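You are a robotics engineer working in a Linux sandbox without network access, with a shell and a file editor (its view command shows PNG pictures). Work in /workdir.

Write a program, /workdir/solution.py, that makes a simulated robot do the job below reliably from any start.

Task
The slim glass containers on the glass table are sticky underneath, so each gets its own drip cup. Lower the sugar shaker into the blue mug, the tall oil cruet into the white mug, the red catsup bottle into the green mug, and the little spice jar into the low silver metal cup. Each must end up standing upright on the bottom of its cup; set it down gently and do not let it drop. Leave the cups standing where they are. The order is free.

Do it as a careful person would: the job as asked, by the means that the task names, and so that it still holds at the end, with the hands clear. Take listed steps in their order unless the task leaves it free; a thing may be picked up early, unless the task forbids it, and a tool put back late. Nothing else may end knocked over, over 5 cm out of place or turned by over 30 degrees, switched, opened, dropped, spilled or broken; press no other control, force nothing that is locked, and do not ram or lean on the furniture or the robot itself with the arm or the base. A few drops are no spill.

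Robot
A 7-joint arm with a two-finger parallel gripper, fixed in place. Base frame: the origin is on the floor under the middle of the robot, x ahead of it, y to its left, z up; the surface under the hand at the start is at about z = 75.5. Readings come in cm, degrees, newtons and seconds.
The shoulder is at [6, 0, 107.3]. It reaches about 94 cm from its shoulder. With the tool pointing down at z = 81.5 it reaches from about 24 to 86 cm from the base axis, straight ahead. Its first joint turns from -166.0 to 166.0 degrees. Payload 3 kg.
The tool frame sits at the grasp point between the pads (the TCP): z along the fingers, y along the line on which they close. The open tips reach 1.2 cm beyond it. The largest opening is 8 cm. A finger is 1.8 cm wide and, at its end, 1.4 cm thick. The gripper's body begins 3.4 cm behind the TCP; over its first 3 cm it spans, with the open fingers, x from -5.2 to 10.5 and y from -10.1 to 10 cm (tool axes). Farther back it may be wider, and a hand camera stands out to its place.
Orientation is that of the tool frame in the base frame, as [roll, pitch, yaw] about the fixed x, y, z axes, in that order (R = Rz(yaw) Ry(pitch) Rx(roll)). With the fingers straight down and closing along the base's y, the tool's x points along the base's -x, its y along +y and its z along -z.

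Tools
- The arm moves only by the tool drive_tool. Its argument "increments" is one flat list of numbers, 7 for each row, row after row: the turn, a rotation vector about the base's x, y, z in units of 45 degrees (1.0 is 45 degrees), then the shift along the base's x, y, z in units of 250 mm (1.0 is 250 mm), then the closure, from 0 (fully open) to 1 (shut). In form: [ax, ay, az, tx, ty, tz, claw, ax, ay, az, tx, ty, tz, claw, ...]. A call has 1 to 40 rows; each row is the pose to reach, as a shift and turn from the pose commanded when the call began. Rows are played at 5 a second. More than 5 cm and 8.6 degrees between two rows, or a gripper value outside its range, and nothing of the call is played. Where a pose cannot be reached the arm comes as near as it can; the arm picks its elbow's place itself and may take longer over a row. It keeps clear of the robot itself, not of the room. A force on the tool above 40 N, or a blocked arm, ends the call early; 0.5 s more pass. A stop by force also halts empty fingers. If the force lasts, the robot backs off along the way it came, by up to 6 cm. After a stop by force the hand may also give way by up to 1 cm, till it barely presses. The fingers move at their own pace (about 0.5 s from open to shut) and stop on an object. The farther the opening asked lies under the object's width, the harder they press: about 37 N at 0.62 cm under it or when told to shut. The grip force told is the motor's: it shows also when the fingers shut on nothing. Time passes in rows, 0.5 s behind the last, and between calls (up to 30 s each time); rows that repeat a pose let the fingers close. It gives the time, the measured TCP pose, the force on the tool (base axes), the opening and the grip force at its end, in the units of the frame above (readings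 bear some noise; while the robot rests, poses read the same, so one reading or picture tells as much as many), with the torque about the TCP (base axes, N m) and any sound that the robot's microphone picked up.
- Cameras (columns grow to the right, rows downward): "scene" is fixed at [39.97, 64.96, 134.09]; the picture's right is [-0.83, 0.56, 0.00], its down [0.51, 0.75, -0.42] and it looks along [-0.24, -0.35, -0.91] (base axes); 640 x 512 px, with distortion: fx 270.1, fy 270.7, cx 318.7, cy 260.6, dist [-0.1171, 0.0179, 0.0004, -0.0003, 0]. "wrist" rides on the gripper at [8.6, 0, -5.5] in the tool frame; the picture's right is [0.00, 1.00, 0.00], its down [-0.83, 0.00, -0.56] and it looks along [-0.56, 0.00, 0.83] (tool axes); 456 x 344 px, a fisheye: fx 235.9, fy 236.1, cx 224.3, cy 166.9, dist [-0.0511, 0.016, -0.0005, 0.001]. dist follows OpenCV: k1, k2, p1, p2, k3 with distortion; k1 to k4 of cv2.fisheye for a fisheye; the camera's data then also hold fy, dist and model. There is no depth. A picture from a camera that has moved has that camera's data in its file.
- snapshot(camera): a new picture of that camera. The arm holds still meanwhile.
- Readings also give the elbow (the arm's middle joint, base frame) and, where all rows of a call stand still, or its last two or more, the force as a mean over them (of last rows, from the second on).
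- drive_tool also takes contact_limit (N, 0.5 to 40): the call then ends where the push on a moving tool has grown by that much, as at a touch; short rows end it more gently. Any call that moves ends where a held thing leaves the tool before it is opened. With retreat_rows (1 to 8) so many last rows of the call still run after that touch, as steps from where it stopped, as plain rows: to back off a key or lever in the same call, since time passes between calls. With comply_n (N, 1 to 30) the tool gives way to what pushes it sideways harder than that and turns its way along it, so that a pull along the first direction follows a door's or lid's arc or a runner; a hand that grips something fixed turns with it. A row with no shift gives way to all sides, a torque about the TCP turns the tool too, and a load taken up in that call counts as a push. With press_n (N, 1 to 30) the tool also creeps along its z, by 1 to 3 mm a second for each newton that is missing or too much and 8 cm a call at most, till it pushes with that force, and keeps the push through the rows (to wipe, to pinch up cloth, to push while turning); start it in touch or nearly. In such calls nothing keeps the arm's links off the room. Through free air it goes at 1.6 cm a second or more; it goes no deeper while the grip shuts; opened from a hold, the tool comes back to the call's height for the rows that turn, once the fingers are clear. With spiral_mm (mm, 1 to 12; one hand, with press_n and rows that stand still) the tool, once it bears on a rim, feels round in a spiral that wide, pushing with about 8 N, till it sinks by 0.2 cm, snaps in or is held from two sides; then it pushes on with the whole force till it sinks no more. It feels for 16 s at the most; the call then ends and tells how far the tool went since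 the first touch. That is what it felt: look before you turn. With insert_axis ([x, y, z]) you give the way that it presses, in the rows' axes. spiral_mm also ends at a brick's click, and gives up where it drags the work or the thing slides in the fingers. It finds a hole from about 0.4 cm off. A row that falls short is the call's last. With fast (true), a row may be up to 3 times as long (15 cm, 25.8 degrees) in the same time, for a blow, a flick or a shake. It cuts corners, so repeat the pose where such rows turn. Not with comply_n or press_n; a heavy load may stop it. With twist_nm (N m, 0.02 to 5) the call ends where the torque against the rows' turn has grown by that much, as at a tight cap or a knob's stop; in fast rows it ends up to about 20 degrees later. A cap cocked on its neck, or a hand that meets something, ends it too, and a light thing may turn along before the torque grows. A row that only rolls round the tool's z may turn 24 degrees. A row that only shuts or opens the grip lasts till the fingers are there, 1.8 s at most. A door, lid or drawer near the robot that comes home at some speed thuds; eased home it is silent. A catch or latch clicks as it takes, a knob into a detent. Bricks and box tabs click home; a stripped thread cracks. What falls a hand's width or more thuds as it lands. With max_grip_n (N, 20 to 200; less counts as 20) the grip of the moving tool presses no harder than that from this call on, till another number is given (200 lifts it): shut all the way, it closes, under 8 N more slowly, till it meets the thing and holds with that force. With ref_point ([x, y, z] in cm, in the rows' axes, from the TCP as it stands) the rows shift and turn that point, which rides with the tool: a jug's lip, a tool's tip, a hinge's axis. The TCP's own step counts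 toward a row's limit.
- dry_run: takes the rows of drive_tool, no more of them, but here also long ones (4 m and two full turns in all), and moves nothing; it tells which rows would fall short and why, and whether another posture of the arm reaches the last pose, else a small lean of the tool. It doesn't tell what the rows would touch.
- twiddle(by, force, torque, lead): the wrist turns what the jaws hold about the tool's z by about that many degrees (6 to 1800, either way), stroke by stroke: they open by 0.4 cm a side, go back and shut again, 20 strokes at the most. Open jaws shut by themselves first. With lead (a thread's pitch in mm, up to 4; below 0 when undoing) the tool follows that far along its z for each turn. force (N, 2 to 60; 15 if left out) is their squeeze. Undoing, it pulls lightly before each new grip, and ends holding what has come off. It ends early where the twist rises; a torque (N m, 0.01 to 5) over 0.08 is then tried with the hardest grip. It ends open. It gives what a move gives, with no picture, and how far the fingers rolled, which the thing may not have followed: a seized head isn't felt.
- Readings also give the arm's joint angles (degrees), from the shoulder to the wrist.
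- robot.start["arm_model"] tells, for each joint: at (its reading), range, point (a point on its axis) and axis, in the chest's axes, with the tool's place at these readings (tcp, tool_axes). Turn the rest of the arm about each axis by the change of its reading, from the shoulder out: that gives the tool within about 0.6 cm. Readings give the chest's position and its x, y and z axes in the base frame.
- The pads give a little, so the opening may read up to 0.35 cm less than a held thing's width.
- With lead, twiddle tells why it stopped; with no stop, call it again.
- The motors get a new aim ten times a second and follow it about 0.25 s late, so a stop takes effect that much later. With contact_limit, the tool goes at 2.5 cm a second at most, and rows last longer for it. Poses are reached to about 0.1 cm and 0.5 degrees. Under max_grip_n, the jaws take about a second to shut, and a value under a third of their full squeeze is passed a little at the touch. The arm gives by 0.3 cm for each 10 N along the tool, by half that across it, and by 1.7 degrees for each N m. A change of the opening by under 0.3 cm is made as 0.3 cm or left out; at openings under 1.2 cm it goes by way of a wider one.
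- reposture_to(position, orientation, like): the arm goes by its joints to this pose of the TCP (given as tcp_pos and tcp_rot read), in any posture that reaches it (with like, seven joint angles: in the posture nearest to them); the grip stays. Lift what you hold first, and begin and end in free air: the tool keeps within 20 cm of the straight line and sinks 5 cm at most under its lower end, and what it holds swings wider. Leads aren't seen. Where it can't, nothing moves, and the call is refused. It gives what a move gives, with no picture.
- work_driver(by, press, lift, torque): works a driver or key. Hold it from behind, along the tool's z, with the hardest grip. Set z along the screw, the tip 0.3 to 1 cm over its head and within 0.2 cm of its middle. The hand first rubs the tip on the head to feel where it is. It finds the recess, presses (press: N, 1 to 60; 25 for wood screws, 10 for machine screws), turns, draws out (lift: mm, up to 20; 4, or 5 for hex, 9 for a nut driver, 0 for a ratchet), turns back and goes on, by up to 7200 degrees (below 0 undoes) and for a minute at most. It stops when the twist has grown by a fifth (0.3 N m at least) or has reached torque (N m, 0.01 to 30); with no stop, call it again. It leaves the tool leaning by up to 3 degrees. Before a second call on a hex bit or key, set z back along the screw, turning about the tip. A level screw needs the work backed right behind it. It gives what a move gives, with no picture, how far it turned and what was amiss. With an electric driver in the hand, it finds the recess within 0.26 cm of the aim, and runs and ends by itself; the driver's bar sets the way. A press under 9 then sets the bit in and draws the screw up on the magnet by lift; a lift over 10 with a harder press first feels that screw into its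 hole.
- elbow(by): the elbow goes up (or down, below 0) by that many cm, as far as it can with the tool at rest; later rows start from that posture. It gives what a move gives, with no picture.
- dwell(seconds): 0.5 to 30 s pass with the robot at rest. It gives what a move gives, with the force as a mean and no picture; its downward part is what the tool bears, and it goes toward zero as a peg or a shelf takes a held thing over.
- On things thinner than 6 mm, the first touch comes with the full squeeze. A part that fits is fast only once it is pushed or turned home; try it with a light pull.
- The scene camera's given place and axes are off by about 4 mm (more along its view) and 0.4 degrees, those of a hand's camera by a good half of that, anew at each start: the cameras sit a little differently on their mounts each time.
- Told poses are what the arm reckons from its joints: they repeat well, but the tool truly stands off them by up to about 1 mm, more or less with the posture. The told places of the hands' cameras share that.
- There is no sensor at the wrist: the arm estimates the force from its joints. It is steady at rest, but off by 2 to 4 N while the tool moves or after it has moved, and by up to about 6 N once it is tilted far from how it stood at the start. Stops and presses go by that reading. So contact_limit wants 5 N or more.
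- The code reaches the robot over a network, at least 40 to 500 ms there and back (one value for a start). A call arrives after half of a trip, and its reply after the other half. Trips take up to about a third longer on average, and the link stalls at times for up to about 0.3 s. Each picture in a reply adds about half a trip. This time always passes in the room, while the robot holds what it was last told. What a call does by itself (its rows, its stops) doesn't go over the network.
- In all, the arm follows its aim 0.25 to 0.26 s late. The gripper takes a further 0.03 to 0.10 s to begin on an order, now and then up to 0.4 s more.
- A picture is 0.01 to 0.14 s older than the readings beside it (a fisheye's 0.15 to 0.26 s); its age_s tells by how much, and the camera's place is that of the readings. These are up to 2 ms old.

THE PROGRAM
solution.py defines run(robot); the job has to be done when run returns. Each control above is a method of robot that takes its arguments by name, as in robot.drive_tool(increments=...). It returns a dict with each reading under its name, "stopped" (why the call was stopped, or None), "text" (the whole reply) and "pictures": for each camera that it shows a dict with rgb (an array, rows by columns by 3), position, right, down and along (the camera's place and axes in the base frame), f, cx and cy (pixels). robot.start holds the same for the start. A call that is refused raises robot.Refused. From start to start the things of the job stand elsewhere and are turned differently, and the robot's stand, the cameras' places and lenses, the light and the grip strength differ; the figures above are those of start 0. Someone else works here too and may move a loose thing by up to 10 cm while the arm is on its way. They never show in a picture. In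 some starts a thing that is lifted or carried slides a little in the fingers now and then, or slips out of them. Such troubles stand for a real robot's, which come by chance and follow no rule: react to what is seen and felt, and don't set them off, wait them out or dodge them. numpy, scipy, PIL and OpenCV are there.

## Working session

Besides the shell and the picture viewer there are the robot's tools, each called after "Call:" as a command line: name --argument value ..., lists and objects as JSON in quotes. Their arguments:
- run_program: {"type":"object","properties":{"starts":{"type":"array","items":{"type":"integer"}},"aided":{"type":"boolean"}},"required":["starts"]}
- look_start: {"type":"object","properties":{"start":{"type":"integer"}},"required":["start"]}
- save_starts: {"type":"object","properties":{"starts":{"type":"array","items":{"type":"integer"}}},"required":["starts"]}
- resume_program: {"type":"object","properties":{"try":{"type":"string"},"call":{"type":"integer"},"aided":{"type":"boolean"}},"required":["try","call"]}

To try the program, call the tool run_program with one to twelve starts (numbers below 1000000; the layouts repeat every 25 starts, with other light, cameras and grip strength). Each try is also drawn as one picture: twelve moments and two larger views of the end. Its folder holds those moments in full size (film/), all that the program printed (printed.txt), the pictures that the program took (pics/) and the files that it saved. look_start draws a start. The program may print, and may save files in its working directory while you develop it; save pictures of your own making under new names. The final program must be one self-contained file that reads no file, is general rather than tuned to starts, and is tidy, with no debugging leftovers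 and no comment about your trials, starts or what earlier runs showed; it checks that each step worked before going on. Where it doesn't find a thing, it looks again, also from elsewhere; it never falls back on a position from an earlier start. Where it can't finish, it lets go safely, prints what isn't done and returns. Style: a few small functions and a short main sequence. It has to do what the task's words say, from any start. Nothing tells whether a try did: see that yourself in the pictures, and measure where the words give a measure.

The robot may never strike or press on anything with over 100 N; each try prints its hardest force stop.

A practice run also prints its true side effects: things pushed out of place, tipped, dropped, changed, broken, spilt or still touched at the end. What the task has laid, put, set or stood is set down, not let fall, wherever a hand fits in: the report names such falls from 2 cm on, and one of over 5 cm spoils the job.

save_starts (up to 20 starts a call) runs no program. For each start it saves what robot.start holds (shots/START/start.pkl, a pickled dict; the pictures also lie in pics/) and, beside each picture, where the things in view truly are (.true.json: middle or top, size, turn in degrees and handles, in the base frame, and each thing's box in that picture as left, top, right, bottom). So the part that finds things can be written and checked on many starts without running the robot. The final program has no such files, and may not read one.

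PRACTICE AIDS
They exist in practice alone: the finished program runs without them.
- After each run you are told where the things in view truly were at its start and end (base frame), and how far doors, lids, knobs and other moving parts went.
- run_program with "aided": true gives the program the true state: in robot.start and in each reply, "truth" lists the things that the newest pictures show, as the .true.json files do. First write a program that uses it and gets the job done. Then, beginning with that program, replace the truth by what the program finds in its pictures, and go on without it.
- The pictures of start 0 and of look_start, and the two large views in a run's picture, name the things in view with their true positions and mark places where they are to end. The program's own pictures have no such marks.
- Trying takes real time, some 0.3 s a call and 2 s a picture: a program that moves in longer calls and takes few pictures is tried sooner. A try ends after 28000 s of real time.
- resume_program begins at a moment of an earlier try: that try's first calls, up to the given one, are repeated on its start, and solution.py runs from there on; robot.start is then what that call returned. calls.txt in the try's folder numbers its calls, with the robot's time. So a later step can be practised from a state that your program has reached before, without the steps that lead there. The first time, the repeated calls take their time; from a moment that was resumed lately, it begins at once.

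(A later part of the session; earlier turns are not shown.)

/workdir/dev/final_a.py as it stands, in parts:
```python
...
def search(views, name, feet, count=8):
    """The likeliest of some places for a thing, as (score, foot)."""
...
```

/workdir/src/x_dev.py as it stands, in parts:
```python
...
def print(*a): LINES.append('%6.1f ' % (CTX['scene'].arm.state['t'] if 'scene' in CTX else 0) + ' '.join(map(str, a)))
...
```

Call:
run_program --starts '[310000,311001,312002,313003,314004,315005,316006,317007,318008,319009,320010,321011]' --aided false

```text
start 310000: the program ran to its end; ended at 300 s after 171 calls; force stops 0; side effects: none; picture: runs/024_start310000/film.png
truly, at the start (base frame, cm): sugar shaker middle [56.0, 30.2, 82.2], turned 116.0 degrees; mug top [57.5, 44.1, 76.1], turned -175.0 degrees; spice jar middle [14.3, 49.7, 80.5], turned 22.0 degrees; grounds cup top [46.5, 73.9, 75.9], turned 71.0 degrees; oil cruet middle [38.3, 45.3, 86.5], turned -105.0 degrees; catsup bottle middle [25.0, 48.0, 86.1], turned 180.0 degrees; mug top [45.1, 61.8, 76.1], turned -91.0 degrees; cruet stopper middle [38.3, 45.3, 100.8], turned -105.0 degrees
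truly, at the end (base frame, cm): sugar shaker middle [57.5, 44.1, 82.8], turned 126.0 degrees; mug top [57.5, 44.1, 76.1], turned -175.0 degrees; spice jar middle [46.4, 73.9, 80.9], turned 91.0 degrees; grounds cup top [46.5, 73.9, 75.9], turned 71.0 degrees; oil cruet middle [59.9, 70.5, 87.1], turned -140.0 degrees; catsup bottle middle [45.1, 61.8, 86.7], turned 159.0 degrees; cruet stopper middle [59.9, 70.5, 101.4], turned -140.0 degrees; shaker cap middle [57.5, 44.1, 89.1], turned 126.0 degrees
The spice jar stands in the metal cup.
The sugar shaker stands in the blue mug.
The catsup bottle stands in the green mug.
The oil cruet stands in the white mug.

start 311001: the program ran to its end; ended at 287 s after 162 calls; force stops 0; side effects: none; picture: runs/024_start311001/film.png
truly, at the start (base frame, cm): sugar shaker middle [38.5, 8.3, 82.2], turned 43.0 degrees; spice jar middle [23.1, 56.4, 80.5], turned -21.0 degrees; grounds cup top [75.8, 56.0, 75.9], turned -156.0 degrees; oil cruet middle [28.0, 31.7, 86.5], turned 135.0 degrees; catsup bottle middle [26.9, 41.0, 86.1], turned 135.0 degrees; mug top [42.3, 43.8, 76.1], turned -38.0 degrees; cruet stopper middle [28.0, 31.7, 100.8], turned 135.0 degrees; mug middle [43.5, 42.9, 80.3], turned -38.0 degrees; shaker cap middle [38.5, 8.3, 88.5], turned 43.0 degrees; mug middle [63.9, 35.8, 80.3], turned -119.0 degrees; mug middle [53.8, 16.5, 80.3], turned 142.0 degrees
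truly, at the end (base frame, cm): sugar shaker middle [55.1, 15.6, 82.8], turned 55.0 degrees; spice jar middle [75.9, 55.9, 80.9], turned 39.0 degrees; grounds cup top [75.8, 56.0, 75.9], turned -156.0 degrees; oil cruet middle [64.6, 37.3, 87.1], turned 100.0 degrees; catsup bottle middle [42.3, 43.9, 86.7], turned 107.0 degrees
truly, parts that move: glass cleaner bottle trigger turns from 0 (shut) to 20 (open) degrees: -0 at the start, -0 to -0 on the way, -0 at the end
The spice jar stands in the metal cup.
The sugar shaker stands in the blue mug.
The catsup bottle stands in the green mug.
The oil cruet stands in the white mug.

start 312002: the program ran to its end; ended at 277 s after 165 calls; force stops 0; side effects: none; picture: runs/024_start312002/film.png
truly, at the start (base frame, cm): sugar shaker middle [78.0, -4.6, 82.2], turned 40.0 degrees; spice jar middle [39.6, 24.0, 80.5], turned 112.0 degrees; grounds cup top [67.0, 55.9, 75.9], turned -41.0 degrees; oil cruet middle [60.8, 4.7, 86.5], turned -43.0 degrees; mug top [81.9, 24.2, 76.1], turned 147.0 degrees; catsup bottle middle [45.0, 13.0, 86.1], turned -180.0 degrees; mug top [61.4, 20.7, 76.1], turned 112.0 degrees; iron chair middle [33.2, 57.8, 73.0], turned -90.0 degrees; quilted mat middle [41.4, 62.4, 75.6], its own corners [[26.5, 84.8, 74.8], [25.1, 42.6, 75.6], [55.7, 40.6, 75.7], [57.0, 82.9, 75.8]], 100% lying open
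truly, at the end (base frame, cm): sugar shaker middle [75.7, 10.9, 82.8], turned 53.0 degrees; spice jar middle [67.1, 55.9, 80.9], turned 161.0 degrees; oil cruet middle [81.8, 24.3, 87.1], turned -68.0 degrees; catsup bottle middle [61.4, 20.7, 86.7], turned -178.0 degrees
The spice jar stands in the metal cup.
The sugar shaker stands in the blue mug.
The catsup bottle stands in the green mug.
The oil cruet stands in the white mug.

start 313003: the program ran to its end; ended at 275 s after 158 calls; force stops 0; side effects: none; picture: runs/024_start313003/film.png
truly, at the start (base frame, cm): sugar shaker middle [45.8, 40.5, 82.2], turned 31.0 degrees; mug top [57.3, 44.0, 76.1], turned 5.0 degrees; spice jar middle [14.4, 61.8, 80.5], turned 87.0 degrees; grounds cup top [56.9, 60.8, 75.9], turned -2.0 degrees; oil cruet middle [37.0, 46.0, 86.5], turned -163.0 degrees; mug top [35.6, 57.4, 76.1], turned 87.0 degrees; catsup bottle middle [20.0, 48.0, 86.1], turned 180.0 degrees; mug top [26.0, 65.0, 76.1], turned 180.0 degrees; cruet stopper middle [37.0, 46.0, 100.8], turned -163.0 degrees; shaker cap middle [45.8, 40.5, 88.5], turned 31.0 degrees; mug middle [35.7, 58.9, 80.3], turned 87.0 degrees; mug middle [24.5, 65.0, 80.3], turned 180.0 degrees; mug middle [58.9, 44.1, 80.3], turned 5.0 degrees
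truly, at the end (base frame, cm): sugar shaker middle [57.3, 43.9, 82.8], turned 25.0 degrees; spice jar middle [56.9, 60.8, 80.9], turned 89.0 degrees; oil cruet middle [35.7, 57.3, 87.1], turned -151.0 degrees; catsup bottle middle [26.0, 65.0, 86.7], turned -179.0 degrees; cruet stopper middle [35.7, 57.3, 101.4], turned -151.0 degrees; shaker cap middle [57.3, 43.9, 89.1], turned 25.0 degrees
The spice jar stands in the metal cup.
The sugar shaker stands in the blue mug.
The catsup bottle stands in the green mug.
The oil cruet stands in the white mug.

start 314004: the program ran to its end; ended at 303 s after 173 calls; force stops 0; side effects: none; picture: runs/024_start314004/film.png
truly, at the start (base frame, cm): sugar shaker middle [26.4, 31.5, 82.2], turned 41.0 degrees; spice jar middle [23.2, 67.2, 80.5], turned -36.0 degrees; grounds cup top [60.8, 59.7, 75.9], turned -144.0 degrees; oil cruet middle [22.8, 46.7, 86.5], turned 93.0 degrees; mug top [51.6, 53.5, 76.1], turned -138.0 degrees; catsup bottle middle [26.9, 55.2, 86.1], turned 135.0 degrees; mug top [38.7, 62.9, 76.1], turned 130.0 degrees; shaker cap middle [26.4, 31.5, 88.5], turned 41.0 degrees; mug middle [53.6, 33.4, 80.3], turned -136.0 degrees; shopping list middle [53.0, 9.2, 75.6], its own corners [[60.4, 9.3, 75.5], [49.4, 15.7, 75.5], [45.6, 9.1, 75.5], [56.6, 2.7, 75.5]], 100% lying open; cruet stopper middle [22.8, 46.7, 100.8], turned 93.0 degrees; mug middle [50.5, 52.4, 80.3], turned -138.0 degrees
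truly, at the end (base frame, cm): sugar shaker middle [54.7, 34.5, 82.8], turned 23.0 degrees; spice jar middle [60.8, 59.8, 80.9], turned 30.0 degrees; grounds cup top [60.8, 59.7, 75.9], turned -144.0 degrees; oil cruet middle [51.6, 53.5, 87.1], turned 51.0 degrees; mug top [51.6, 53.5, 76.1], turned -138.0 degrees; catsup bottle middle [38.7, 63.0, 86.7], turned 164.0 degrees; mug top [38.7, 63.0, 76.1], turned 129.0 degrees
The spice jar stands in the metal cup.
The sugar shaker stands in the blue mug.
The catsup bottle stands in the green mug.
The oil cruet stands in the white mug.

start 315005: the program ran to its end; ended at 294 s after 168 calls; force stops 0; side effects: none; picture: runs/024_start315005/film.png
truly, at the start (base frame, cm): sugar shaker middle [48.5, 43.5, 82.2], turned 127.0 degrees; mug top [51.9, 54.3, 76.1], turned 62.0 degrees; spice jar middle [7.1, 63.1, 80.5], turned 75.0 degrees; grounds cup top [41.8, 76.8, 75.9], turned -111.0 degrees; oil cruet middle [28.8, 43.3, 86.5], turned 75.0 degrees; mug top [38.7, 58.2, 76.1], turned -96.0 degrees; catsup bottle middle [20.0, 53.0, 86.1], turned 180.0 degrees; mug top [21.2, 63.4, 76.1], turned -11.0 degrees; cruet stopper middle [28.8, 43.3, 100.8], turned 75.0 degrees; shaker cap middle [48.5, 43.5, 88.5], turned 127.0 degrees; mug middle [38.6, 56.6, 80.3], turned -96.0 degrees; mug middle [22.8, 63.1, 80.3], turned -11.0 degrees; mug middle [52.7, 55.6, 80.3], turned 62.0 degrees; tin cup middle [41.8, 76.8, 78.5], turned -111.0 degrees
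truly, at the end (base frame, cm): sugar shaker middle [51.8, 54.3, 82.8], turned 91.0 degrees; spice jar middle [41.8, 76.7, 80.9], turned 173.0 degrees; oil cruet middle [38.7, 58.4, 87.1], turned 65.0 degrees; catsup bottle middle [21.3, 63.4, 86.7], turned 169.0 degrees; cruet stopper middle [38.7, 58.4, 101.4], turned 65.0 degrees
The spice jar stands in the metal cup.
The sugar shaker stands in the blue mug.
The catsup bottle stands in the green mug.
The oil cruet stands in the white mug.

start 316006: the program ran to its end; ended at 336 s after 191 calls; force stops 0; side effects: none; picture: runs/024_start316006/film.png
truly, at the start (base frame, cm): sugar shaker middle [30.7, 40.2, 82.2], turned -14.0 degrees; spice jar middle [16.8, 79.8, 80.5], turned -113.0 degrees; grounds cup top [54.7, 70.7, 75.9], turned 58.0 degrees; oil cruet middle [13.3, 49.8, 86.5], turned 161.0 degrees; mug top [25.0, 54.9, 76.1], turned 56.0 degrees; catsup bottle middle [12.7, 62.2, 86.1], turned 135.0 degrees; mug top [42.1, 60.5, 76.1], turned 33.0 degrees; shaker cap middle [30.7, 40.2, 88.5], turned -14.0 degrees; shopping list middle [38.9, 16.3, 75.6], its own corners [[46.3, 16.4, 75.5], [35.3, 22.7, 75.5], [31.5, 16.2, 75.5], [42.5, 9.8, 75.5]], 100% lying open; cruet stopper middle [13.3, 49.8, 100.8], turned 161.0 degrees; mug middle [50.9, 47.7, 80.3], turned 105.0 degrees; quilted mat middle [65.6, 29.0, 75.7], its own corners [[69.8, 55.0, 75.8], [41.1, 24.0, 75.7], [61.4, 3.9, 75.0], [90.0, 34.8, 75.7]], 100% lying open
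truly, at the end (base frame, cm): sugar shaker middle [51.3, 46.2, 82.8], turned -27.0 degrees; spice jar middle [54.8, 70.8, 80.9], turned -29.0 degrees; oil cruet middle [25.1, 55.0, 87.1], turned 146.0 degrees; catsup bottle middle [42.2, 60.6, 86.7], turned 105.0 degrees; shaker cap middle [51.3, 46.2, 89.1], turned -27.0 degrees; cruet stopper middle [25.1, 55.0, 101.4], turned 146.0 degrees
truly, parts that move: glass cleaner bottle trigger turns from 0 (shut) to 20 (open) degrees: -0 at the start, -0 to -0 on the way, -0 at the end
The spice jar stands in the metal cup.
The sugar shaker stands in the blue mug.
The catsup bottle stands in the green mug.
The oil cruet stands in the white mug.

start 317007: the program ran to its end; ended at 310 s after 192 calls; force stops 0; side effects: none; picture: runs/024_start317007/film.png
truly, at the start (base frame, cm): sugar shaker middle [39.4, 18.2, 82.2], turned -31.0 degrees; mug top [64.9, 16.8, 76.1], turned 156.0 degrees; spice jar middle [54.3, 64.9, 80.5], turned 112.0 degrees; grounds cup top [89.9, 18.9, 75.9], turned 15.0 degrees; oil cruet middle [67.4, 34.3, 86.5], turned -171.0 degrees; mug top [57.2, 40.3, 76.1], turned -155.0 degrees; catsup bottle middle [53.0, 55.0, 86.1], turned 90.0 degrees; mug top [70.0, 49.0, 76.1], turned 90.0 degrees; shaker cap middle [39.4, 18.2, 88.5], turned -31.0 degrees
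truly, at the end (base frame, cm): sugar shaker middle [64.9, 16.9, 82.8], turned -46.0 degrees; spice jar middle [90.1, 19.0, 80.9], turned 80.0 degrees; grounds cup top [89.9, 18.9, 75.9], turned 15.0 degrees; oil cruet middle [57.3, 40.5, 87.1], turned -166.0 degrees; catsup bottle middle [70.0, 49.1, 86.7], turned 89.0 degrees; cruet stopper middle [57.3, 40.5, 101.4], turned -166.0 degrees
The spice jar stands in the metal cup.
The sugar shaker stands in the blue mug.
The catsup bottle stands in the green mug.
The oil cruet stands in the white mug.

start 318008: the program ran to its end; ended at 293 s after 178 calls; force stops 0; side effects: none; picture: runs/024_start318008/film.png
truly, at the start (base frame, cm): sugar shaker middle [47.6, 15.2, 82.2], turned -15.0 degrees; spice jar middle [23.3, 55.4, 80.5], turned 92.0 degrees; grounds cup top [74.6, 50.4, 75.9], turned 22.0 degrees; oil cruet middle [35.6, 21.4, 86.5], turned 178.0 degrees; mug top [39.9, 35.9, 76.1], turned -58.0 degrees; catsup bottle middle [26.9, 41.0, 86.1], turned 135.0 degrees; mug top [43.1, 48.8, 76.1], turned 135.0 degrees; cruet stopper middle [35.6, 21.4, 100.8], turned 178.0 degrees
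truly, at the end (base frame, cm): sugar shaker middle [55.1, 29.8, 82.8], turned 8.0 degrees; spice jar middle [74.7, 50.5, 80.9], turned 66.0 degrees; grounds cup top [74.6, 50.4, 75.9], turned 22.0 degrees; oil cruet middle [40.0, 36.0, 87.1], turned -155.0 degrees; catsup bottle middle [43.2, 48.9, 86.7], turned 136.0 degrees
The spice jar stands in the metal cup.
The sugar shaker stands in the blue mug.
The catsup bottle stands in the green mug.
The oil cruet stands in the white mug.

start 319009: the program ran to its end; ended at 316 s after 191 calls; force stops 0; side effects: none; picture: runs/024_start319009/film.png
truly, at the start (base frame, cm): sugar shaker middle [41.1, 39.2, 82.2], turned 120.0 degrees; spice jar middle [13.8, 60.1, 80.5], turned 143.0 degrees; grounds cup top [46.3, 81.0, 75.9], turned -63.0 degrees; oil cruet middle [51.8, 38.7, 86.5], turned 20.0 degrees; catsup bottle middle [20.0, 48.0, 86.1], turned -180.0 degrees; mug top [26.0, 65.0, 76.1], turned 180.0 degrees; shaker cap middle [41.1, 39.2, 88.5], turned 120.0 degrees; cruet stopper middle [51.8, 38.7, 100.8], turned 20.0 degrees; mug middle [37.2, 51.6, 80.3], turned 142.0 degrees; shopping list middle [71.0, 34.0, 75.6], its own corners [[76.2, 39.3, 75.5], [63.9, 36.0, 75.5], [65.8, 28.7, 75.5], [78.1, 32.0, 75.5]], 100% lying open; mug middle [56.7, 59.7, 80.3], turned -127.0 degrees; mug middle [24.4, 65.0, 80.3], turned 180.0 degrees
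truly, at the end (base frame, cm): sugar shaker middle [57.5, 60.8, 82.8], turned -167.0 degrees; spice jar middle [46.3, 80.9, 80.9], turned -152.0 degrees; grounds cup top [46.3, 81.0, 75.9], turned -63.0 degrees; oil cruet middle [38.4, 50.6, 87.1], turned 38.0 degrees; catsup bottle middle [26.0, 65.0, 86.7], turned -146.0 degrees; mug top [26.0, 65.0, 76.1], turned 180.0 degrees; cruet stopper middle [38.4, 50.6, 101.4], turned 38.0 degrees
The spice jar stands in the metal cup.
The sugar shaker stands in the blue mug.
The catsup bottle stands in the green mug.
The oil cruet stands in the white mug.

start 320010: the program ran to its end; ended at 363 s after 198 calls; force stops 0; side effects: none; picture: runs/024_start320010/film.png
truly, at the start (base frame, cm): sugar shaker middle [27.4, 33.5, 82.2], turned 147.0 degrees; spice jar middle [3.6, 46.7, 80.5], turned 40.0 degrees; grounds cup top [40.5, 71.3, 75.9], turned 22.0 degrees; oil cruet middle [16.5, 34.0, 86.5], turned -3.0 degrees; catsup bottle middle [15.0, 43.0, 86.1], turned 180.0 degrees; mug top [19.4, 54.7, 76.1], turned 151.0 degrees; cruet stopper middle [16.5, 34.0, 100.8], turned -3.0 degrees; shaker cap middle [27.4, 33.5, 88.5], turned 147.0 degrees; mug middle [32.9, 47.0, 80.3], turned -130.0 degrees; mug middle [18.1, 55.5, 80.3], turned 151.0 degrees; mug middle [48.4, 49.7, 80.3], turned 84.0 degrees; tin cup middle [40.5, 71.3, 78.5], turned 22.0 degrees
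truly, at the end (base frame, cm): sugar shaker middle [48.1, 48.1, 82.8], turned 148.0 degrees; spice jar middle [40.4, 71.3, 80.9], turned -149.0 degrees; oil cruet middle [33.9, 48.2, 87.1], turned -26.0 degrees; catsup bottle middle [19.4, 54.7, 86.7], turned -175.0 degrees; cruet stopper middle [33.9, 48.2, 101.4], turned -26.0 degrees
The spice jar stands in the metal cup.
The sugar shaker stands in the blue mug.
The catsup bottle stands in the green mug.
The oil cruet stands in the white mug.

start 321011: the program ran to its end; ended at 319 s after 175 calls; force stops 0; side effects: none; picture: runs/024_start321011/film.png
truly, at the start (base frame, cm): sugar shaker middle [31.7, 40.2, 82.2], turned 2.0 degrees; spice jar middle [45.1, 68.9, 80.5], turned 4.0 degrees; grounds cup top [87.6, 20.8, 75.9], turned -168.0 degrees; oil cruet middle [39.9, 22.7, 86.5], turned -57.0 degrees; catsup bottle middle [48.0, 60.0, 86.1], turned 90.0 degrees; cruet stopper middle [39.9, 22.7, 100.8], turned -57.0 degrees; shaker cap middle [31.7, 40.2, 88.5], turned 2.0 degrees; mug middle [53.1, 41.7, 80.3], turned 71.0 degrees; mug middle [68.6, 22.5, 80.3], turned 43.0 degrees; mug middle [65.0, 55.6, 80.3], turned 90.0 degrees; shopping list middle [34.0, 9.0, 75.6], its own corners [[39.3, 3.8, 75.5], [36.0, 16.1, 75.5], [28.7, 14.2, 75.5], [32.0, 1.9, 75.5]], 100% lying open
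truly, at the end (base frame, cm): sugar shaker middle [67.6, 21.5, 82.8], turned -33.0 degrees; spice jar middle [87.7, 20.9, 80.9], turned -46.0 degrees; grounds cup top [87.6, 20.8, 75.9], turned -169.0 degrees; oil cruet middle [52.6, 40.2, 87.1], turned -34.0 degrees; catsup bottle middle [65.0, 54.0, 86.7], turned 91.0 degrees; shaker cap middle [67.6, 21.5, 89.1], turned -33.0 degrees; cruet stopper middle [52.6, 40.2, 101.4], turned -34.0 degrees
The spice jar stands in the metal cup.
The sugar shaker stands in the blue mug.
The catsup bottle stands in the green mug.
The oil cruet stands in the white mug.
```

View /workdir/runs/024_start320010/film.png

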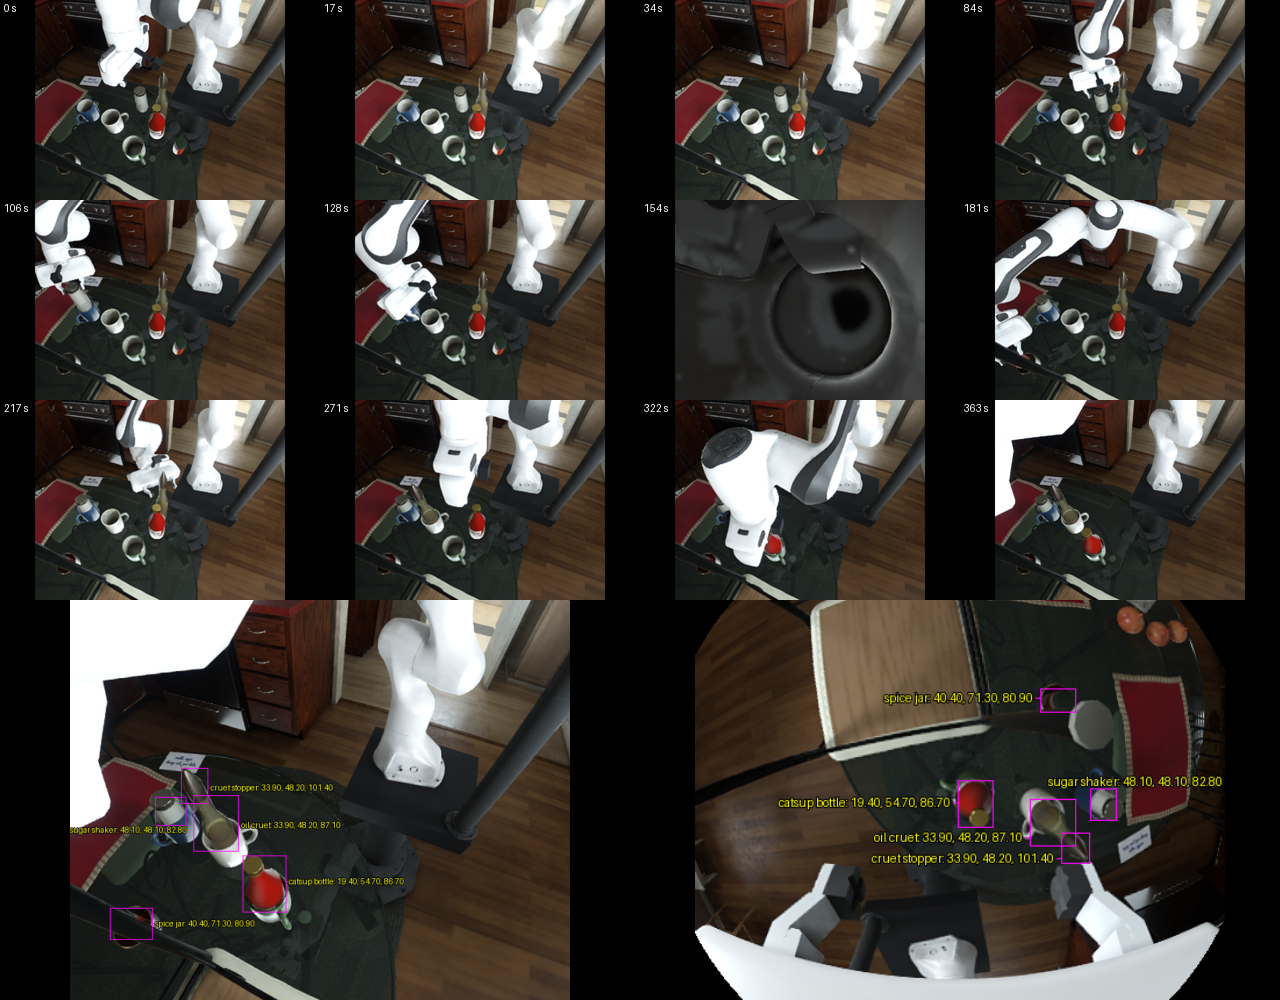

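Call:
run_program --starts '[322012,323013,324014,325015,326016,327017,328018,329019,330020,331021,332022,333023]' --aided false

```text
start 322012: the program ran to its end; ended at 359 s after 182 calls; force stops 0; side effects: none; picture: runs/025_start322012/film.png
truly, at the start (base frame, cm): sugar shaker middle [33.5, 13.0, 82.2], turned -4.0 degrees; spice jar middle [63.4, 61.2, 80.5], turned -61.0 degrees; grounds cup top [95.9, 7.8, 75.9], turned -10.0 degrees; oil cruet middle [45.8, 35.5, 86.5], turned -93.0 degrees; catsup bottle middle [53.0, 45.0, 86.1], turned 90.0 degrees; mug top [76.7, 22.6, 76.1], turned -5.0 degrees; cruet stopper middle [45.8, 35.5, 100.8], turned -93.0 degrees; shaker cap middle [33.5, 13.0, 88.5], turned -4.0 degrees
truly, at the end (base frame, cm): sugar shaker middle [51.0, 10.6, 82.8], turned -36.0 degrees; spice jar middle [95.9, 7.9, 80.9], turned -64.0 degrees; grounds cup top [95.9, 7.8, 75.9], turned -10.0 degrees; oil cruet middle [62.9, 31.9, 87.1], turned -119.0 degrees; catsup bottle middle [76.7, 22.6, 86.7], turned 65.0 degrees; shaker cap middle [51.0, 10.6, 89.1], turned -36.0 degrees
truly, parts that move: glass cleaner bottle trigger turns from 0 (shut) to 20 (open) degrees: -0 at the start, -0 to -0 on the way, -0 at the end
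The spice jar stands in the metal cup.
The sugar shaker stands in the blue mug.
The catsup bottle stands in the green mug.
The oil cruet stands in the white mug.

start 323013: the program ran to its end; ended at 304 s after 193 calls; force stops 0; side effects: none; picture: runs/025_start323013/film.png
truly, at the start (base frame, cm): sugar shaker middle [37.8, 27.3, 82.2], turned 77.0 degrees; mug top [54.2, 50.6, 76.1], turned 100.0 degrees; spice jar middle [12.7, 41.9, 80.5], turned -94.0 degrees; grounds cup top [43.7, 60.5, 75.9], turned -1.0 degrees; oil cruet middle [33.8, 37.5, 86.5], turned 100.0 degrees; mug top [41.8, 49.2, 76.1], turned -91.0 degrees; catsup bottle middle [20.0, 43.0, 86.1], turned 180.0 degrees; mug top [21.9, 56.7, 76.1], turned -7.0 degrees; shaker cap middle [37.8, 27.3, 88.5], turned 77.0 degrees; cruet stopper middle [33.8, 37.5, 100.8], turned 100.0 degrees; mug middle [41.8, 47.6, 80.3], turned -91.0 degrees; shopping list middle [71.0, 29.0, 75.6], its own corners [[76.2, 34.3, 75.5], [63.9, 31.0, 75.5], [65.9, 23.7, 75.5], [78.1, 26.9, 75.5]], 100% lying open; mug middle [54.0, 52.1, 80.3], turned 100.0 degrees
truly, at the end (base frame, cm): sugar shaker middle [54.2, 50.6, 82.8], turned 96.0 degrees; spice jar middle [43.7, 60.6, 80.9], turned -40.0 degrees; oil cruet middle [41.7, 49.2, 87.1], turned 89.0 degrees; catsup bottle middle [21.9, 56.7, 86.7], turned 173.0 degrees; cruet stopper middle [41.7, 49.2, 101.4], turned 89.0 degrees
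The spice jar stands in the metal cup.
The sugar shaker stands in the blue mug.
The catsup bottle stands in the green mug.
The oil cruet stands in the white mug.

start 324014: the program ran to its end; ended at 294 s after 167 calls; force stops 0; side effects: none; picture: runs/025_start324014/film.png
truly, at the start (base frame, cm): sugar shaker middle [34.2, 35.5, 82.2], turned 36.0 degrees; spice jar middle [18.0, 63.2, 80.5], turned 166.0 degrees; oil cruet middle [37.3, 47.2, 86.5], turned -111.0 degrees; mug top [43.9, 57.4, 76.1], turned 110.0 degrees; catsup bottle middle [25.0, 48.0, 86.1], turned -180.0 degrees; mug top [31.0, 65.0, 76.1], turned 180.0 degrees; cruet stopper middle [37.3, 47.2, 100.8], turned -111.0 degrees; shaker cap middle [34.2, 35.5, 88.5], turned 36.0 degrees; mug middle [29.4, 65.0, 80.3], turned 180.0 degrees; mug middle [43.4, 58.9, 80.3], turned 110.0 degrees
truly, at the end (base frame, cm): sugar shaker middle [62.5, 53.2, 82.8], turned 47.0 degrees; spice jar middle [54.0, 73.1, 80.9], turned -178.0 degrees; grounds cup top [54.0, 73.1, 75.9], turned -47.0 degrees; oil cruet middle [43.9, 57.5, 87.1], turned -126.0 degrees; catsup bottle middle [31.0, 65.0, 86.9], turned 177.0 degrees; mug top [31.0, 65.0, 76.1], turned 180.0 degrees
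The spice jar stands in the metal cup.
The sugar shaker stands in the blue mug.
The catsup bottle stands in the green mug.
The oil cruet stands in the white mug.

start 325015: the program ran to its end; ended at 300 s after 165 calls; force stops 0; side effects: none; picture: runs/025_start325015/film.png
truly, at the start (base frame, cm): sugar shaker middle [51.7, 18.3, 82.2], turned 94.0 degrees; mug top [39.2, 25.3, 76.1], turned 67.0 degrees; spice jar middle [19.2, 50.1, 80.5], turned -100.0 degrees; grounds cup top [77.8, 49.1, 75.9], turned 133.0 degrees; oil cruet middle [26.2, 29.8, 86.5], turned -159.0 degrees; catsup bottle middle [26.9, 41.0, 86.1], turned 135.0 degrees; mug top [35.4, 48.1, 76.1], turned 45.0 degrees; shaker cap middle [51.7, 18.3, 88.5], turned 94.0 degrees; cruet stopper middle [26.2, 29.8, 100.8], turned -159.0 degrees; mug middle [39.8, 26.7, 80.3], turned 67.0 degrees; mug middle [53.0, 32.9, 80.3], turned -25.0 degrees; shopping list middle [53.0, -4.9, 75.6], its own corners [[60.4, -4.8, 75.5], [49.4, 1.5, 75.5], [45.6, -5.1, 75.5], [56.6, -11.4, 75.5]], 100% lying open; mug middle [36.4, 49.2, 80.3], turned 45.0 degrees
truly, at the end (base frame, cm): sugar shaker middle [39.2, 25.4, 82.8], turned 113.0 degrees; spice jar middle [77.8, 49.2, 80.9], turned -82.0 degrees; oil cruet middle [51.5, 33.6, 87.1], turned 173.0 degrees; catsup bottle middle [35.4, 48.1, 86.7], turned 115.0 degrees; cruet stopper middle [51.5, 33.6, 101.4], turned 173.0 degrees
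truly, parts that move: glass cleaner bottle trigger turns from 0 (shut) to 20 (open) degrees: -0 at the start, -0 to -0 on the way, -0 at the end
The spice jar stands in the metal cup.
The sugar shaker stands in the blue mug.
The catsup bottle stands in the green mug.
The oil cruet stands in the white mug.

start 326016: the program ran to its end; ended at 349 s after 188 calls; force stops 0; side effects: none; picture: runs/025_start326016/film.png
truly, at the start (base frame, cm): sugar shaker middle [43.2, 27.6, 82.2], turned 149.0 degrees; mug top [53.6, 51.1, 76.1], turned 133.0 degrees; spice jar middle [11.9, 39.6, 80.5], turned -173.0 degrees; grounds cup top [48.1, 71.2, 75.9], turned -49.0 degrees; oil cruet middle [39.6, 36.5, 86.5], turned -66.0 degrees; mug top [34.4, 54.9, 76.1], turned 9.0 degrees; catsup bottle middle [20.0, 43.0, 86.1], turned 180.0 degrees; mug top [23.0, 54.7, 76.1], turned -153.0 degrees; mug middle [21.6, 54.0, 80.3], turned -153.0 degrees; cruet stopper middle [39.6, 36.5, 100.8], turned -66.0 degrees; mug middle [36.0, 55.1, 80.3], turned 9.0 degrees; shaker cap middle [43.2, 27.6, 88.5], turned 149.0 degrees; mug middle [52.6, 52.2, 80.3], turned 133.0 degrees; tin cup middle [48.1, 71.2, 78.5], turned -49.0 degrees
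truly, at the end (base frame, cm): sugar shaker middle [53.6, 51.0, 82.8], turned 123.0 degrees; spice jar middle [48.1, 71.2, 80.9], turned 83.0 degrees; grounds cup top [48.1, 71.2, 75.9], turned -49.0 degrees; oil cruet middle [34.2, 54.9, 87.1], turned -58.0 degrees; catsup bottle middle [23.0, 54.7, 86.7], turned 172.0 degrees
The spice jar stands in the metal cup.
The sugar shaker stands in the blue mug.
The catsup bottle stands in the green mug.
The oil cruet stands in the white mug.

start 327017: the program ran to its end; ended at 315 s after 196 calls; force stops 0; side effects: none; picture: runs/025_start327017/film.png
truly, at the start (base frame, cm): sugar shaker middle [58.5, 40.3, 82.2], turned 83.0 degrees; mug top [59.6, 65.3, 76.1], turned -174.0 degrees; spice jar middle [6.9, 65.8, 80.5], turned 145.0 degrees; grounds cup top [42.5, 77.4, 75.9], turned 71.0 degrees; oil cruet middle [30.9, 48.8, 86.5], turned -3.0 degrees; mug top [39.0, 58.0, 76.1], turned 179.0 degrees; catsup bottle middle [20.0, 53.0, 86.1], turned -180.0 degrees; mug top [22.8, 63.8, 76.1], turned 84.0 degrees; cruet stopper middle [30.9, 48.8, 100.8], turned -3.0 degrees; mug middle [23.0, 65.3, 80.3], turned 84.0 degrees; mug middle [37.4, 58.0, 80.3], turned 179.0 degrees
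truly, at the end (base frame, cm): sugar shaker middle [59.5, 65.3, 82.8], turned 113.0 degrees; mug top [59.6, 65.3, 76.1], turned -174.0 degrees; spice jar middle [42.4, 77.3, 80.9], turned -151.0 degrees; grounds cup top [42.5, 77.4, 75.9], turned 71.0 degrees; oil cruet middle [39.0, 58.1, 87.1], turned -19.0 degrees; mug top [39.0, 58.0, 76.1], turned 179.0 degrees; catsup bottle middle [22.8, 63.8, 86.7], turned -169.0 degrees; mug top [22.8, 63.8, 76.1], turned 84.0 degrees
The spice jar stands in the metal cup.
The sugar shaker stands in the blue mug.
The catsup bottle stands in the green mug.
The oil cruet stands in the white mug.

start 328018: the program ran to its end; ended at 294 s after 166 calls; force stops 0; side effects: none; picture: runs/025_start328018/film.png
truly, at the start (base frame, cm): sugar shaker middle [45.8, 14.6, 82.2], turned 93.0 degrees; spice jar middle [34.2, 68.5, 80.5], turned 123.0 degrees; grounds cup top [77.9, 49.7, 75.9], turned -45.0 degrees; oil cruet middle [37.9, 35.6, 86.5], turned -110.0 degrees; catsup bottle middle [33.9, 48.1, 86.1], turned 135.0 degrees; cruet stopper middle [37.9, 35.6, 100.8], turned -110.0 degrees; mug middle [48.5, 41.2, 80.3], turned -144.0 degrees; shaker cap middle [45.8, 14.6, 88.5], turned 93.0 degrees; mug middle [55.7, 23.1, 80.3], turned -101.0 degrees; mug middle [49.1, 57.0, 80.3], turned 135.0 degrees
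truly, at the end (base frame, cm): sugar shaker middle [56.0, 24.6, 82.8], turned 97.0 degrees; spice jar middle [77.9, 49.8, 80.9], turned 106.0 degrees; grounds cup top [77.9, 49.7, 75.9], turned -44.0 degrees; oil cruet middle [49.7, 42.2, 87.1], turned -130.0 degrees; catsup bottle middle [50.2, 55.8, 86.7], turned 135.0 degrees; shaker cap middle [56.0, 24.6, 89.1], turned 97.0 degrees
The spice jar stands in the metal cup.
The sugar shaker stands in the blue mug.
The catsup bottle stands in the green mug.
The oil cruet stands in the white mug.

start 329019: the program ran to its end; ended at 300 s after 191 calls; force stops 0; side effects: none; picture: runs/025_start329019/film.png
truly, at the start (base frame, cm): sugar shaker middle [43.8, 9.4, 82.2], turned 74.0 degrees; mug top [51.1, 45.0, 76.1], turned 38.0 degrees; spice jar middle [26.7, 69.1, 80.5], turned 113.0 degrees; grounds cup top [75.8, 47.5, 75.9], turned 118.0 degrees; oil cruet middle [31.5, 38.0, 86.5], turned -80.0 degrees; mug top [57.7, 36.6, 76.1], turned -42.0 degrees; catsup bottle middle [26.9, 48.1, 86.1], turned 135.0 degrees; mug top [36.6, 52.3, 76.1], turned 135.0 degrees; cruet stopper middle [31.5, 38.0, 100.8], turned -80.0 degrees; mug middle [35.5, 53.4, 80.3], turned 135.0 degrees; mug middle [52.3, 45.9, 80.3], turned 38.0 degrees; mug middle [58.8, 35.6, 80.3], turned -42.0 degrees; shaker cap middle [43.8, 9.4, 88.5], turned 74.0 degrees
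truly, at the end (base frame, cm): sugar shaker middle [51.1, 45.0, 82.8], turned 87.0 degrees; mug top [51.1, 45.0, 76.1], turned 38.0 degrees; spice jar middle [75.8, 47.5, 80.9], turned 108.0 degrees; grounds cup top [75.8, 47.5, 75.9], turned 118.0 degrees; oil cruet middle [57.8, 36.7, 87.1], turned -124.0 degrees; catsup bottle middle [36.5, 52.3, 86.7], turned 134.0 degrees; mug top [36.5, 52.3, 76.1], turned 135.0 degrees
The spice jar stands in the metal cup.
The sugar shaker stands in the blue mug.
The catsup bottle stands in the green mug.
The oil cruet stands in the white mug.

start 330020: the program ran to its end; ended at 365 s after 194 calls; force stops 0; side effects: none; picture: runs/025_start330020/film.png
truly, at the start (base frame, cm): sugar shaker middle [42.6, 36.7, 82.2], turned 104.0 degrees; spice jar middle [6.3, 57.6, 80.5], turned 32.0 degrees; grounds cup top [44.5, 78.7, 75.9], turned -133.0 degrees; oil cruet middle [19.1, 43.4, 86.5], turned 26.0 degrees; mug top [49.8, 50.4, 76.1], turned -166.0 degrees; catsup bottle middle [15.0, 53.0, 86.1], turned 180.0 degrees; mug top [37.3, 64.4, 76.1], turned 179.0 degrees; cruet stopper middle [19.1, 43.4, 100.8], turned 26.0 degrees
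truly, at the end (base frame, cm): sugar shaker middle [55.7, 72.8, 82.8], turned 113.0 degrees; spice jar middle [44.5, 78.8, 80.9], turned 46.0 degrees; grounds cup top [44.5, 78.7, 75.9], turned -133.0 degrees; oil cruet middle [49.6, 50.4, 87.1], turned -7.0 degrees; catsup bottle middle [37.3, 64.4, 86.7], turned 178.0 degrees; cruet stopper middle [49.6, 50.4, 101.4], turned -7.0 degrees
The spice jar stands in the metal cup.
The sugar shaker stands in the blue mug.
The catsup bottle stands in the green mug.
The oil cruet stands in the white mug.

start 331021: the program ran to its end; ended at 291 s after 169 calls; force stops 0; side effects: none; picture: runs/025_start331021/film.png
truly, at the start (base frame, cm): sugar shaker middle [46.4, 21.5, 82.2], turned 4.0 degrees; spice jar middle [49.7, 68.2, 80.5], turned -153.0 degrees; grounds cup top [84.0, 21.5, 75.9], turned -151.0 degrees; oil cruet middle [51.0, 51.1, 86.5], turned -107.0 degrees; catsup bottle middle [48.0, 60.0, 86.1], turned 90.0 degrees; mug top [69.1, 37.2, 76.1], turned 151.0 degrees; cruet stopper middle [51.0, 51.1, 100.8], turned -107.0 degrees; mug middle [46.2, 34.1, 80.3], turned -176.0 degrees; shaker cap middle [46.4, 21.5, 88.5], turned 4.0 degrees
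truly, at the end (base frame, cm): sugar shaker middle [68.2, 23.5, 82.8], turned -3.0 degrees; spice jar middle [84.1, 21.6, 80.9], turned -171.0 degrees; grounds cup top [84.0, 21.5, 75.9], turned -151.0 degrees; oil cruet middle [47.8, 34.3, 87.1], turned -119.0 degrees; catsup bottle middle [69.1, 37.3, 86.7], turned 41.0 degrees; shaker cap middle [68.2, 23.5, 89.1], turned -3.0 degrees; cruet stopper middle [47.8, 34.3, 101.4], turned -119.0 degrees
The spice jar stands in the metal cup.
The sugar shaker stands in the blue mug.
The catsup bottle stands in the green mug.
The oil cruet stands in the white mug.

start 332022: the program ran to its end; ended at 340 s after 171 calls; force stops 0; side effects: none; picture: runs/025_start332022/film.png
truly, at the start (base frame, cm): sugar shaker middle [44.2, 30.8, 82.2], turned 33.0 degrees; mug top [52.5, 54.4, 76.1], turned -2.0 degrees; spice jar middle [13.0, 59.4, 80.5], turned 137.0 degrees; grounds cup top [44.6, 75.3, 75.9], turned -173.0 degrees; oil cruet middle [56.0, 38.3, 86.5], turned -5.0 degrees; mug top [37.7, 49.7, 76.1], turned 80.0 degrees; catsup bottle middle [20.0, 48.0, 86.1], turned 180.0 degrees; mug top [26.0, 65.0, 76.1], turned 180.0 degrees; cruet stopper middle [56.0, 38.3, 100.8], turned -5.0 degrees; shaker cap middle [44.2, 30.8, 88.5], turned 33.0 degrees; mug middle [38.0, 51.2, 80.3], turned 80.0 degrees; mug middle [54.1, 54.3, 80.3], turned -2.0 degrees
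truly, at the end (base frame, cm): sugar shaker middle [52.5, 54.4, 82.8], turned 57.0 degrees; spice jar middle [44.6, 75.4, 80.9], turned -128.0 degrees; grounds cup top [44.6, 75.3, 75.9], turned -173.0 degrees; oil cruet middle [37.6, 49.8, 87.1], turned 15.0 degrees; catsup bottle middle [26.0, 65.0, 86.7], turned -179.0 degrees; cruet stopper middle [37.6, 49.8, 101.4], turned 15.0 degrees
The spice jar stands in the metal cup.
The sugar shaker stands in the blue mug.
The catsup bottle stands in the green mug.
The oil cruet stands in the white mug.

start 333023: the program ran to its end; ended at 302 s after 174 calls; force stops 0; side effects: none; picture: runs/025_start333023/film.png
truly, at the start (base frame, cm): sugar shaker middle [32.8, 28.4, 82.2], turned 51.0 degrees; mug top [58.6, 41.9, 76.1], turned 37.0 degrees; spice jar middle [21.6, 67.9, 80.5], turned 75.0 degrees; oil cruet middle [22.3, 38.6, 86.5], turned -174.0 degrees; mug top [33.7, 47.5, 76.1], turned -143.0 degrees; catsup bottle middle [19.8, 55.2, 86.1], turned 135.0 degrees; mug top [54.7, 54.8, 76.1], turned 134.0 degrees; shopping list middle [46.0, 9.2, 75.6], its own corners [[53.4, 9.3, 75.5], [42.4, 15.7, 75.5], [38.6, 9.1, 75.5], [49.6, 2.7, 75.5]], 100% lying open; shaker cap middle [32.8, 28.4, 88.5], turned 51.0 degrees; cruet stopper middle [22.3, 38.6, 100.8], turned -174.0 degrees; quilted mat middle [72.7, 21.9, 75.7], its own corners [[76.9, 47.9, 75.8], [48.2, 17.0, 75.7], [68.5, -3.2, 75.0], [97.1, 27.7, 75.7]], 100% lying open; mug middle [59.9, 42.9, 80.3], turned 37.0 degrees
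truly, at the end (base frame, cm): sugar shaker middle [58.5, 41.9, 82.8], turned 40.0 degrees; spice jar middle [60.8, 64.0, 80.9], turned -166.0 degrees; oil cruet middle [33.5, 47.5, 87.1], turned 166.0 degrees; catsup bottle middle [54.6, 54.8, 86.7], turned 98.0 degrees; cruet stopper middle [33.5, 47.5, 101.4], turned 166.0 degrees; shaker cap middle [58.5, 41.9, 89.1], turned 40.0 degrees
truly, parts that move: glass cleaner bottle trigger turns from 0 (shut) to 20 (open) degrees: -0 at the start, -0 to -0 on the way, -0 at the end
The spice jar stands in the metal cup.
The sugar shaker stands in the blue mug.
The catsup bottle stands in the green mug.
The oil cruet stands in the white mug.
```

```bash
cd /workdir; python - <<'EOF'
import glob,re
for f in sorted(glob.glob('runs/02[123]_*/log.txt')):
    L=open(f).read().split('\n'); held=None; seq=[]
    for l in L:
        if 'DBG grip' in l: held='catsup' in l
        num=lambda: [float(x) for x in re.search(r'\[(.*?)\]',l)[1].split()]
        if held and 'DBG touch' in l: seq=['0:%.2f'%num()[2]]
        if held and 'DBG tap' in l: seq.append('%s:%.2f'%(l.split()[3],num()[2]))
    d=[float(s.split(':')[1]) for s in seq]
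    if d and d[0]<3: print(f[5:17],'range %.2f'%(max(d)-min(d)),' '.join(seq))
EOF
tail -n 200 runs/025_start324014/calls.txt | awk '{printf "%s:%s ", $2, substr($4,1,3)}' | fold -w 200 | head -20
```

```text
021_start101 range 0.41 0:1.01 -16:0.60
021_start103 range 0.43 0:0.84 -16:0.77 -12:0.84 -8:0.87 -4:0.90 4:0.82 8:0.75 12:0.47
021_start107 range 0.21 0:0.88 -16:0.67
021_start108 range 0.33 0:0.92 -16:0.59
021_start109 range 0.43 0:0.95 -16:0.52
021_start110 range 0.45 0:0.86 -16:0.90 -12:0.94 -8:0.92 -4:0.86 4:0.49
021_start111 range 0.42 0:1.15 -16:0.97 -12:1.08 -8:1.13 -4:1.16 4:1.12 8:1.04 12:0.93 16:0.74
021_start115 range 0.29 0:0.91 -16:0.92 -12:0.83 -8:0.63
021_start118 range 0.32 0:0.83 -16:0.80 -12:0.51
021_start119 range 0.42 0:0.75 -20:0.93 -16:0.95 -12:0.97 -8:0.93 -4:0.84 4:0.55
021_start122 range 0.11 0:0.79 -16:0.68
022_start202 range 0.46 0:0.60 -16:1.04 -12:1.03 -8:0.95 -4:0.84 4:0.87 8:0.93 12:1.01 16:1.06 0:0.65
022_start204 range 0.41 0:0.83 -16:0.95 -12:0.97 -8:0.94 -4:0.87 4:0.56
022_start205 range 0.43 0:1.01 -16:0.77 -12:0.58
022_start206 range 0.43 0:0.97 -16:0.91 -12:0.95 -8:1.00 -4:1.00 4:0.91 8:0.80 12:0.57
022_start213 range 0.41 0:0.95 -16:0.70 -12:0.54
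022_start214 range 0.43 0:0.68 -16:0.25
022_start217 range 0.38 0:0.97 -16:0.96 -12:1.00 -8:1.00 -4:0.99 4:0.85 8:0.62
022_start220 range 0.40 0:0.99 -16:0.86 -12:0.92 -8:1.00 -4:0.98 4:0.94 8:0.86 12:0.60
022_start222 range 0.40 0:0.78 -16:0.38
023_start200 range 0.29 0:0.89 -16:0.79 -12:0.60
023_start203 range 0.33 0:0.83 -16:0.50
023_start207 range 0.39 0:0.78 -16:0.91 -12:0.92 -8:0.86 -4:0.80 4:0.53
023_start208 range 0.39 0:1.02 -16:0.81 -12:0.91 -8:0.98 -4:1.03 4:1.02 8:0.94 12:0.85 16:0.64
023_start209 range 0.42 0:0.72 -16:0.90 -12:0.89 -8:0.84 -4:0.76 4:0.48
023_start210 range 0.40 0:0.93 -16:0.96 -12:1.02 -8:1.02 -4:1.00 4:0.84 8:0.62
023_start211 range 0.42 0:0.96 -16:0.77 -12:0.84 -8:0.90 -4:0.93 4:0.86 8:0.77 12:0.54
023_start216 range 0.35 0:0.94 -16:0.87 -12:0.76 -8:0.59
2.1:dri 3.4:dri 5.5:rep 7.3:rep 8.6:dwe 8.8:sna 10.6:rep 11.8:dwe 12.1:sna 13.8:rep 15.1:dwe 15.3:sna 17.2:rep 18.4:dwe 18.6:sna 20.8:rep 22.8:rep 24.8:rep 26.8:rep 28.0:dwe 28.5:sna 30.6:rep 32.0:dwe
 32.3:sna 34.8:rep 36.1:dwe 36.3:sna 53.0:rep 54.8:rep 56.4:dri 57.6:dwe 57.8:sna 59.5:dri 60.8:dwe 61.0:sna 64.4:dri 65.9:dri 67.6:dri 72.0:dri 75.3:dri 80.7:dri 82.5:rep 83.7:dwe 84.0:sna 86.9:dri 8
8.1:dwe 88.3:sna 89.8:dri 91.1:dri 93.2:dri 95.4:dri 98.9:dri 100.1:dwe 100.3:sna 102.1:dri 104.0:dri 105.4:rep 106.8:dwe 107.0:sna 111.4:rep 112.9:rep 115.1:rep 117.0:rep 118.1:rep 120.4:dri 121.7:dw
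e 121.9:sna 123.6:dri 124.8:dwe 125.0:sna 128.6:dri 130.3:dri 132.5:dri 136.5:dri 137.7:dwe 138.0:sna 141.1:dri 142.4:dwe 142.6:sna 144.1:dri 145.2:dri 147.3:dri 150.9:dri 153.7:dri 155.0:dwe 155.2:sn
a 156.4:dri 158.2:dri 160.7:dri 162.5:dri 164.2:dri 165.3:rep 166.6:dwe 166.8:sna 169.9:rep 171.4:rep 172.9:rep 174.4:rep 175.7:dri 177.0:dwe 177.2:sna 179.0:dri 180.2:dwe 180.7:sna 184.1:dri 186.1:dr
i 188.2:dri 192.2:dri 196.3:dri 198.9:dri 203.0:dri 204.2:dwe 204.4:sna 207.1:dri 208.4:dwe 208.7:sna 210.4:dri 211.3:dri 213.4:dri 217.1:dri 220.1:dri 221.3:dwe 221.5:sna 223.2:dri 225.0:dri 226.2:re
p 227.4:dwe 227.6:sna 230.6:rep 232.6:rep 234.7:rep 236.8:rep 238.0:rep 239.3:dri 240.6:dwe 240.8:sna 242.5:dri 243.7:dwe 243.9:sna 247.3:dri 248.8:dri 250.9:dri 253.9:dri 256.4:dri 258.3:dri 259.5:dw
e 259.7:sna 262.8:dri 264.9:dri 267.1:dri 269.2:dri 270.4:dwe 270.6:sna 272.3:dri 273.5:dri 275.6:dri 279.1:dri 282.1:dri 283.3:dwe 283.5:sna 285.7:dri 287.4:dri 288.5:rep 289.7:dwe 290.0:sna 292.3:re
p 294.1:rep 
```

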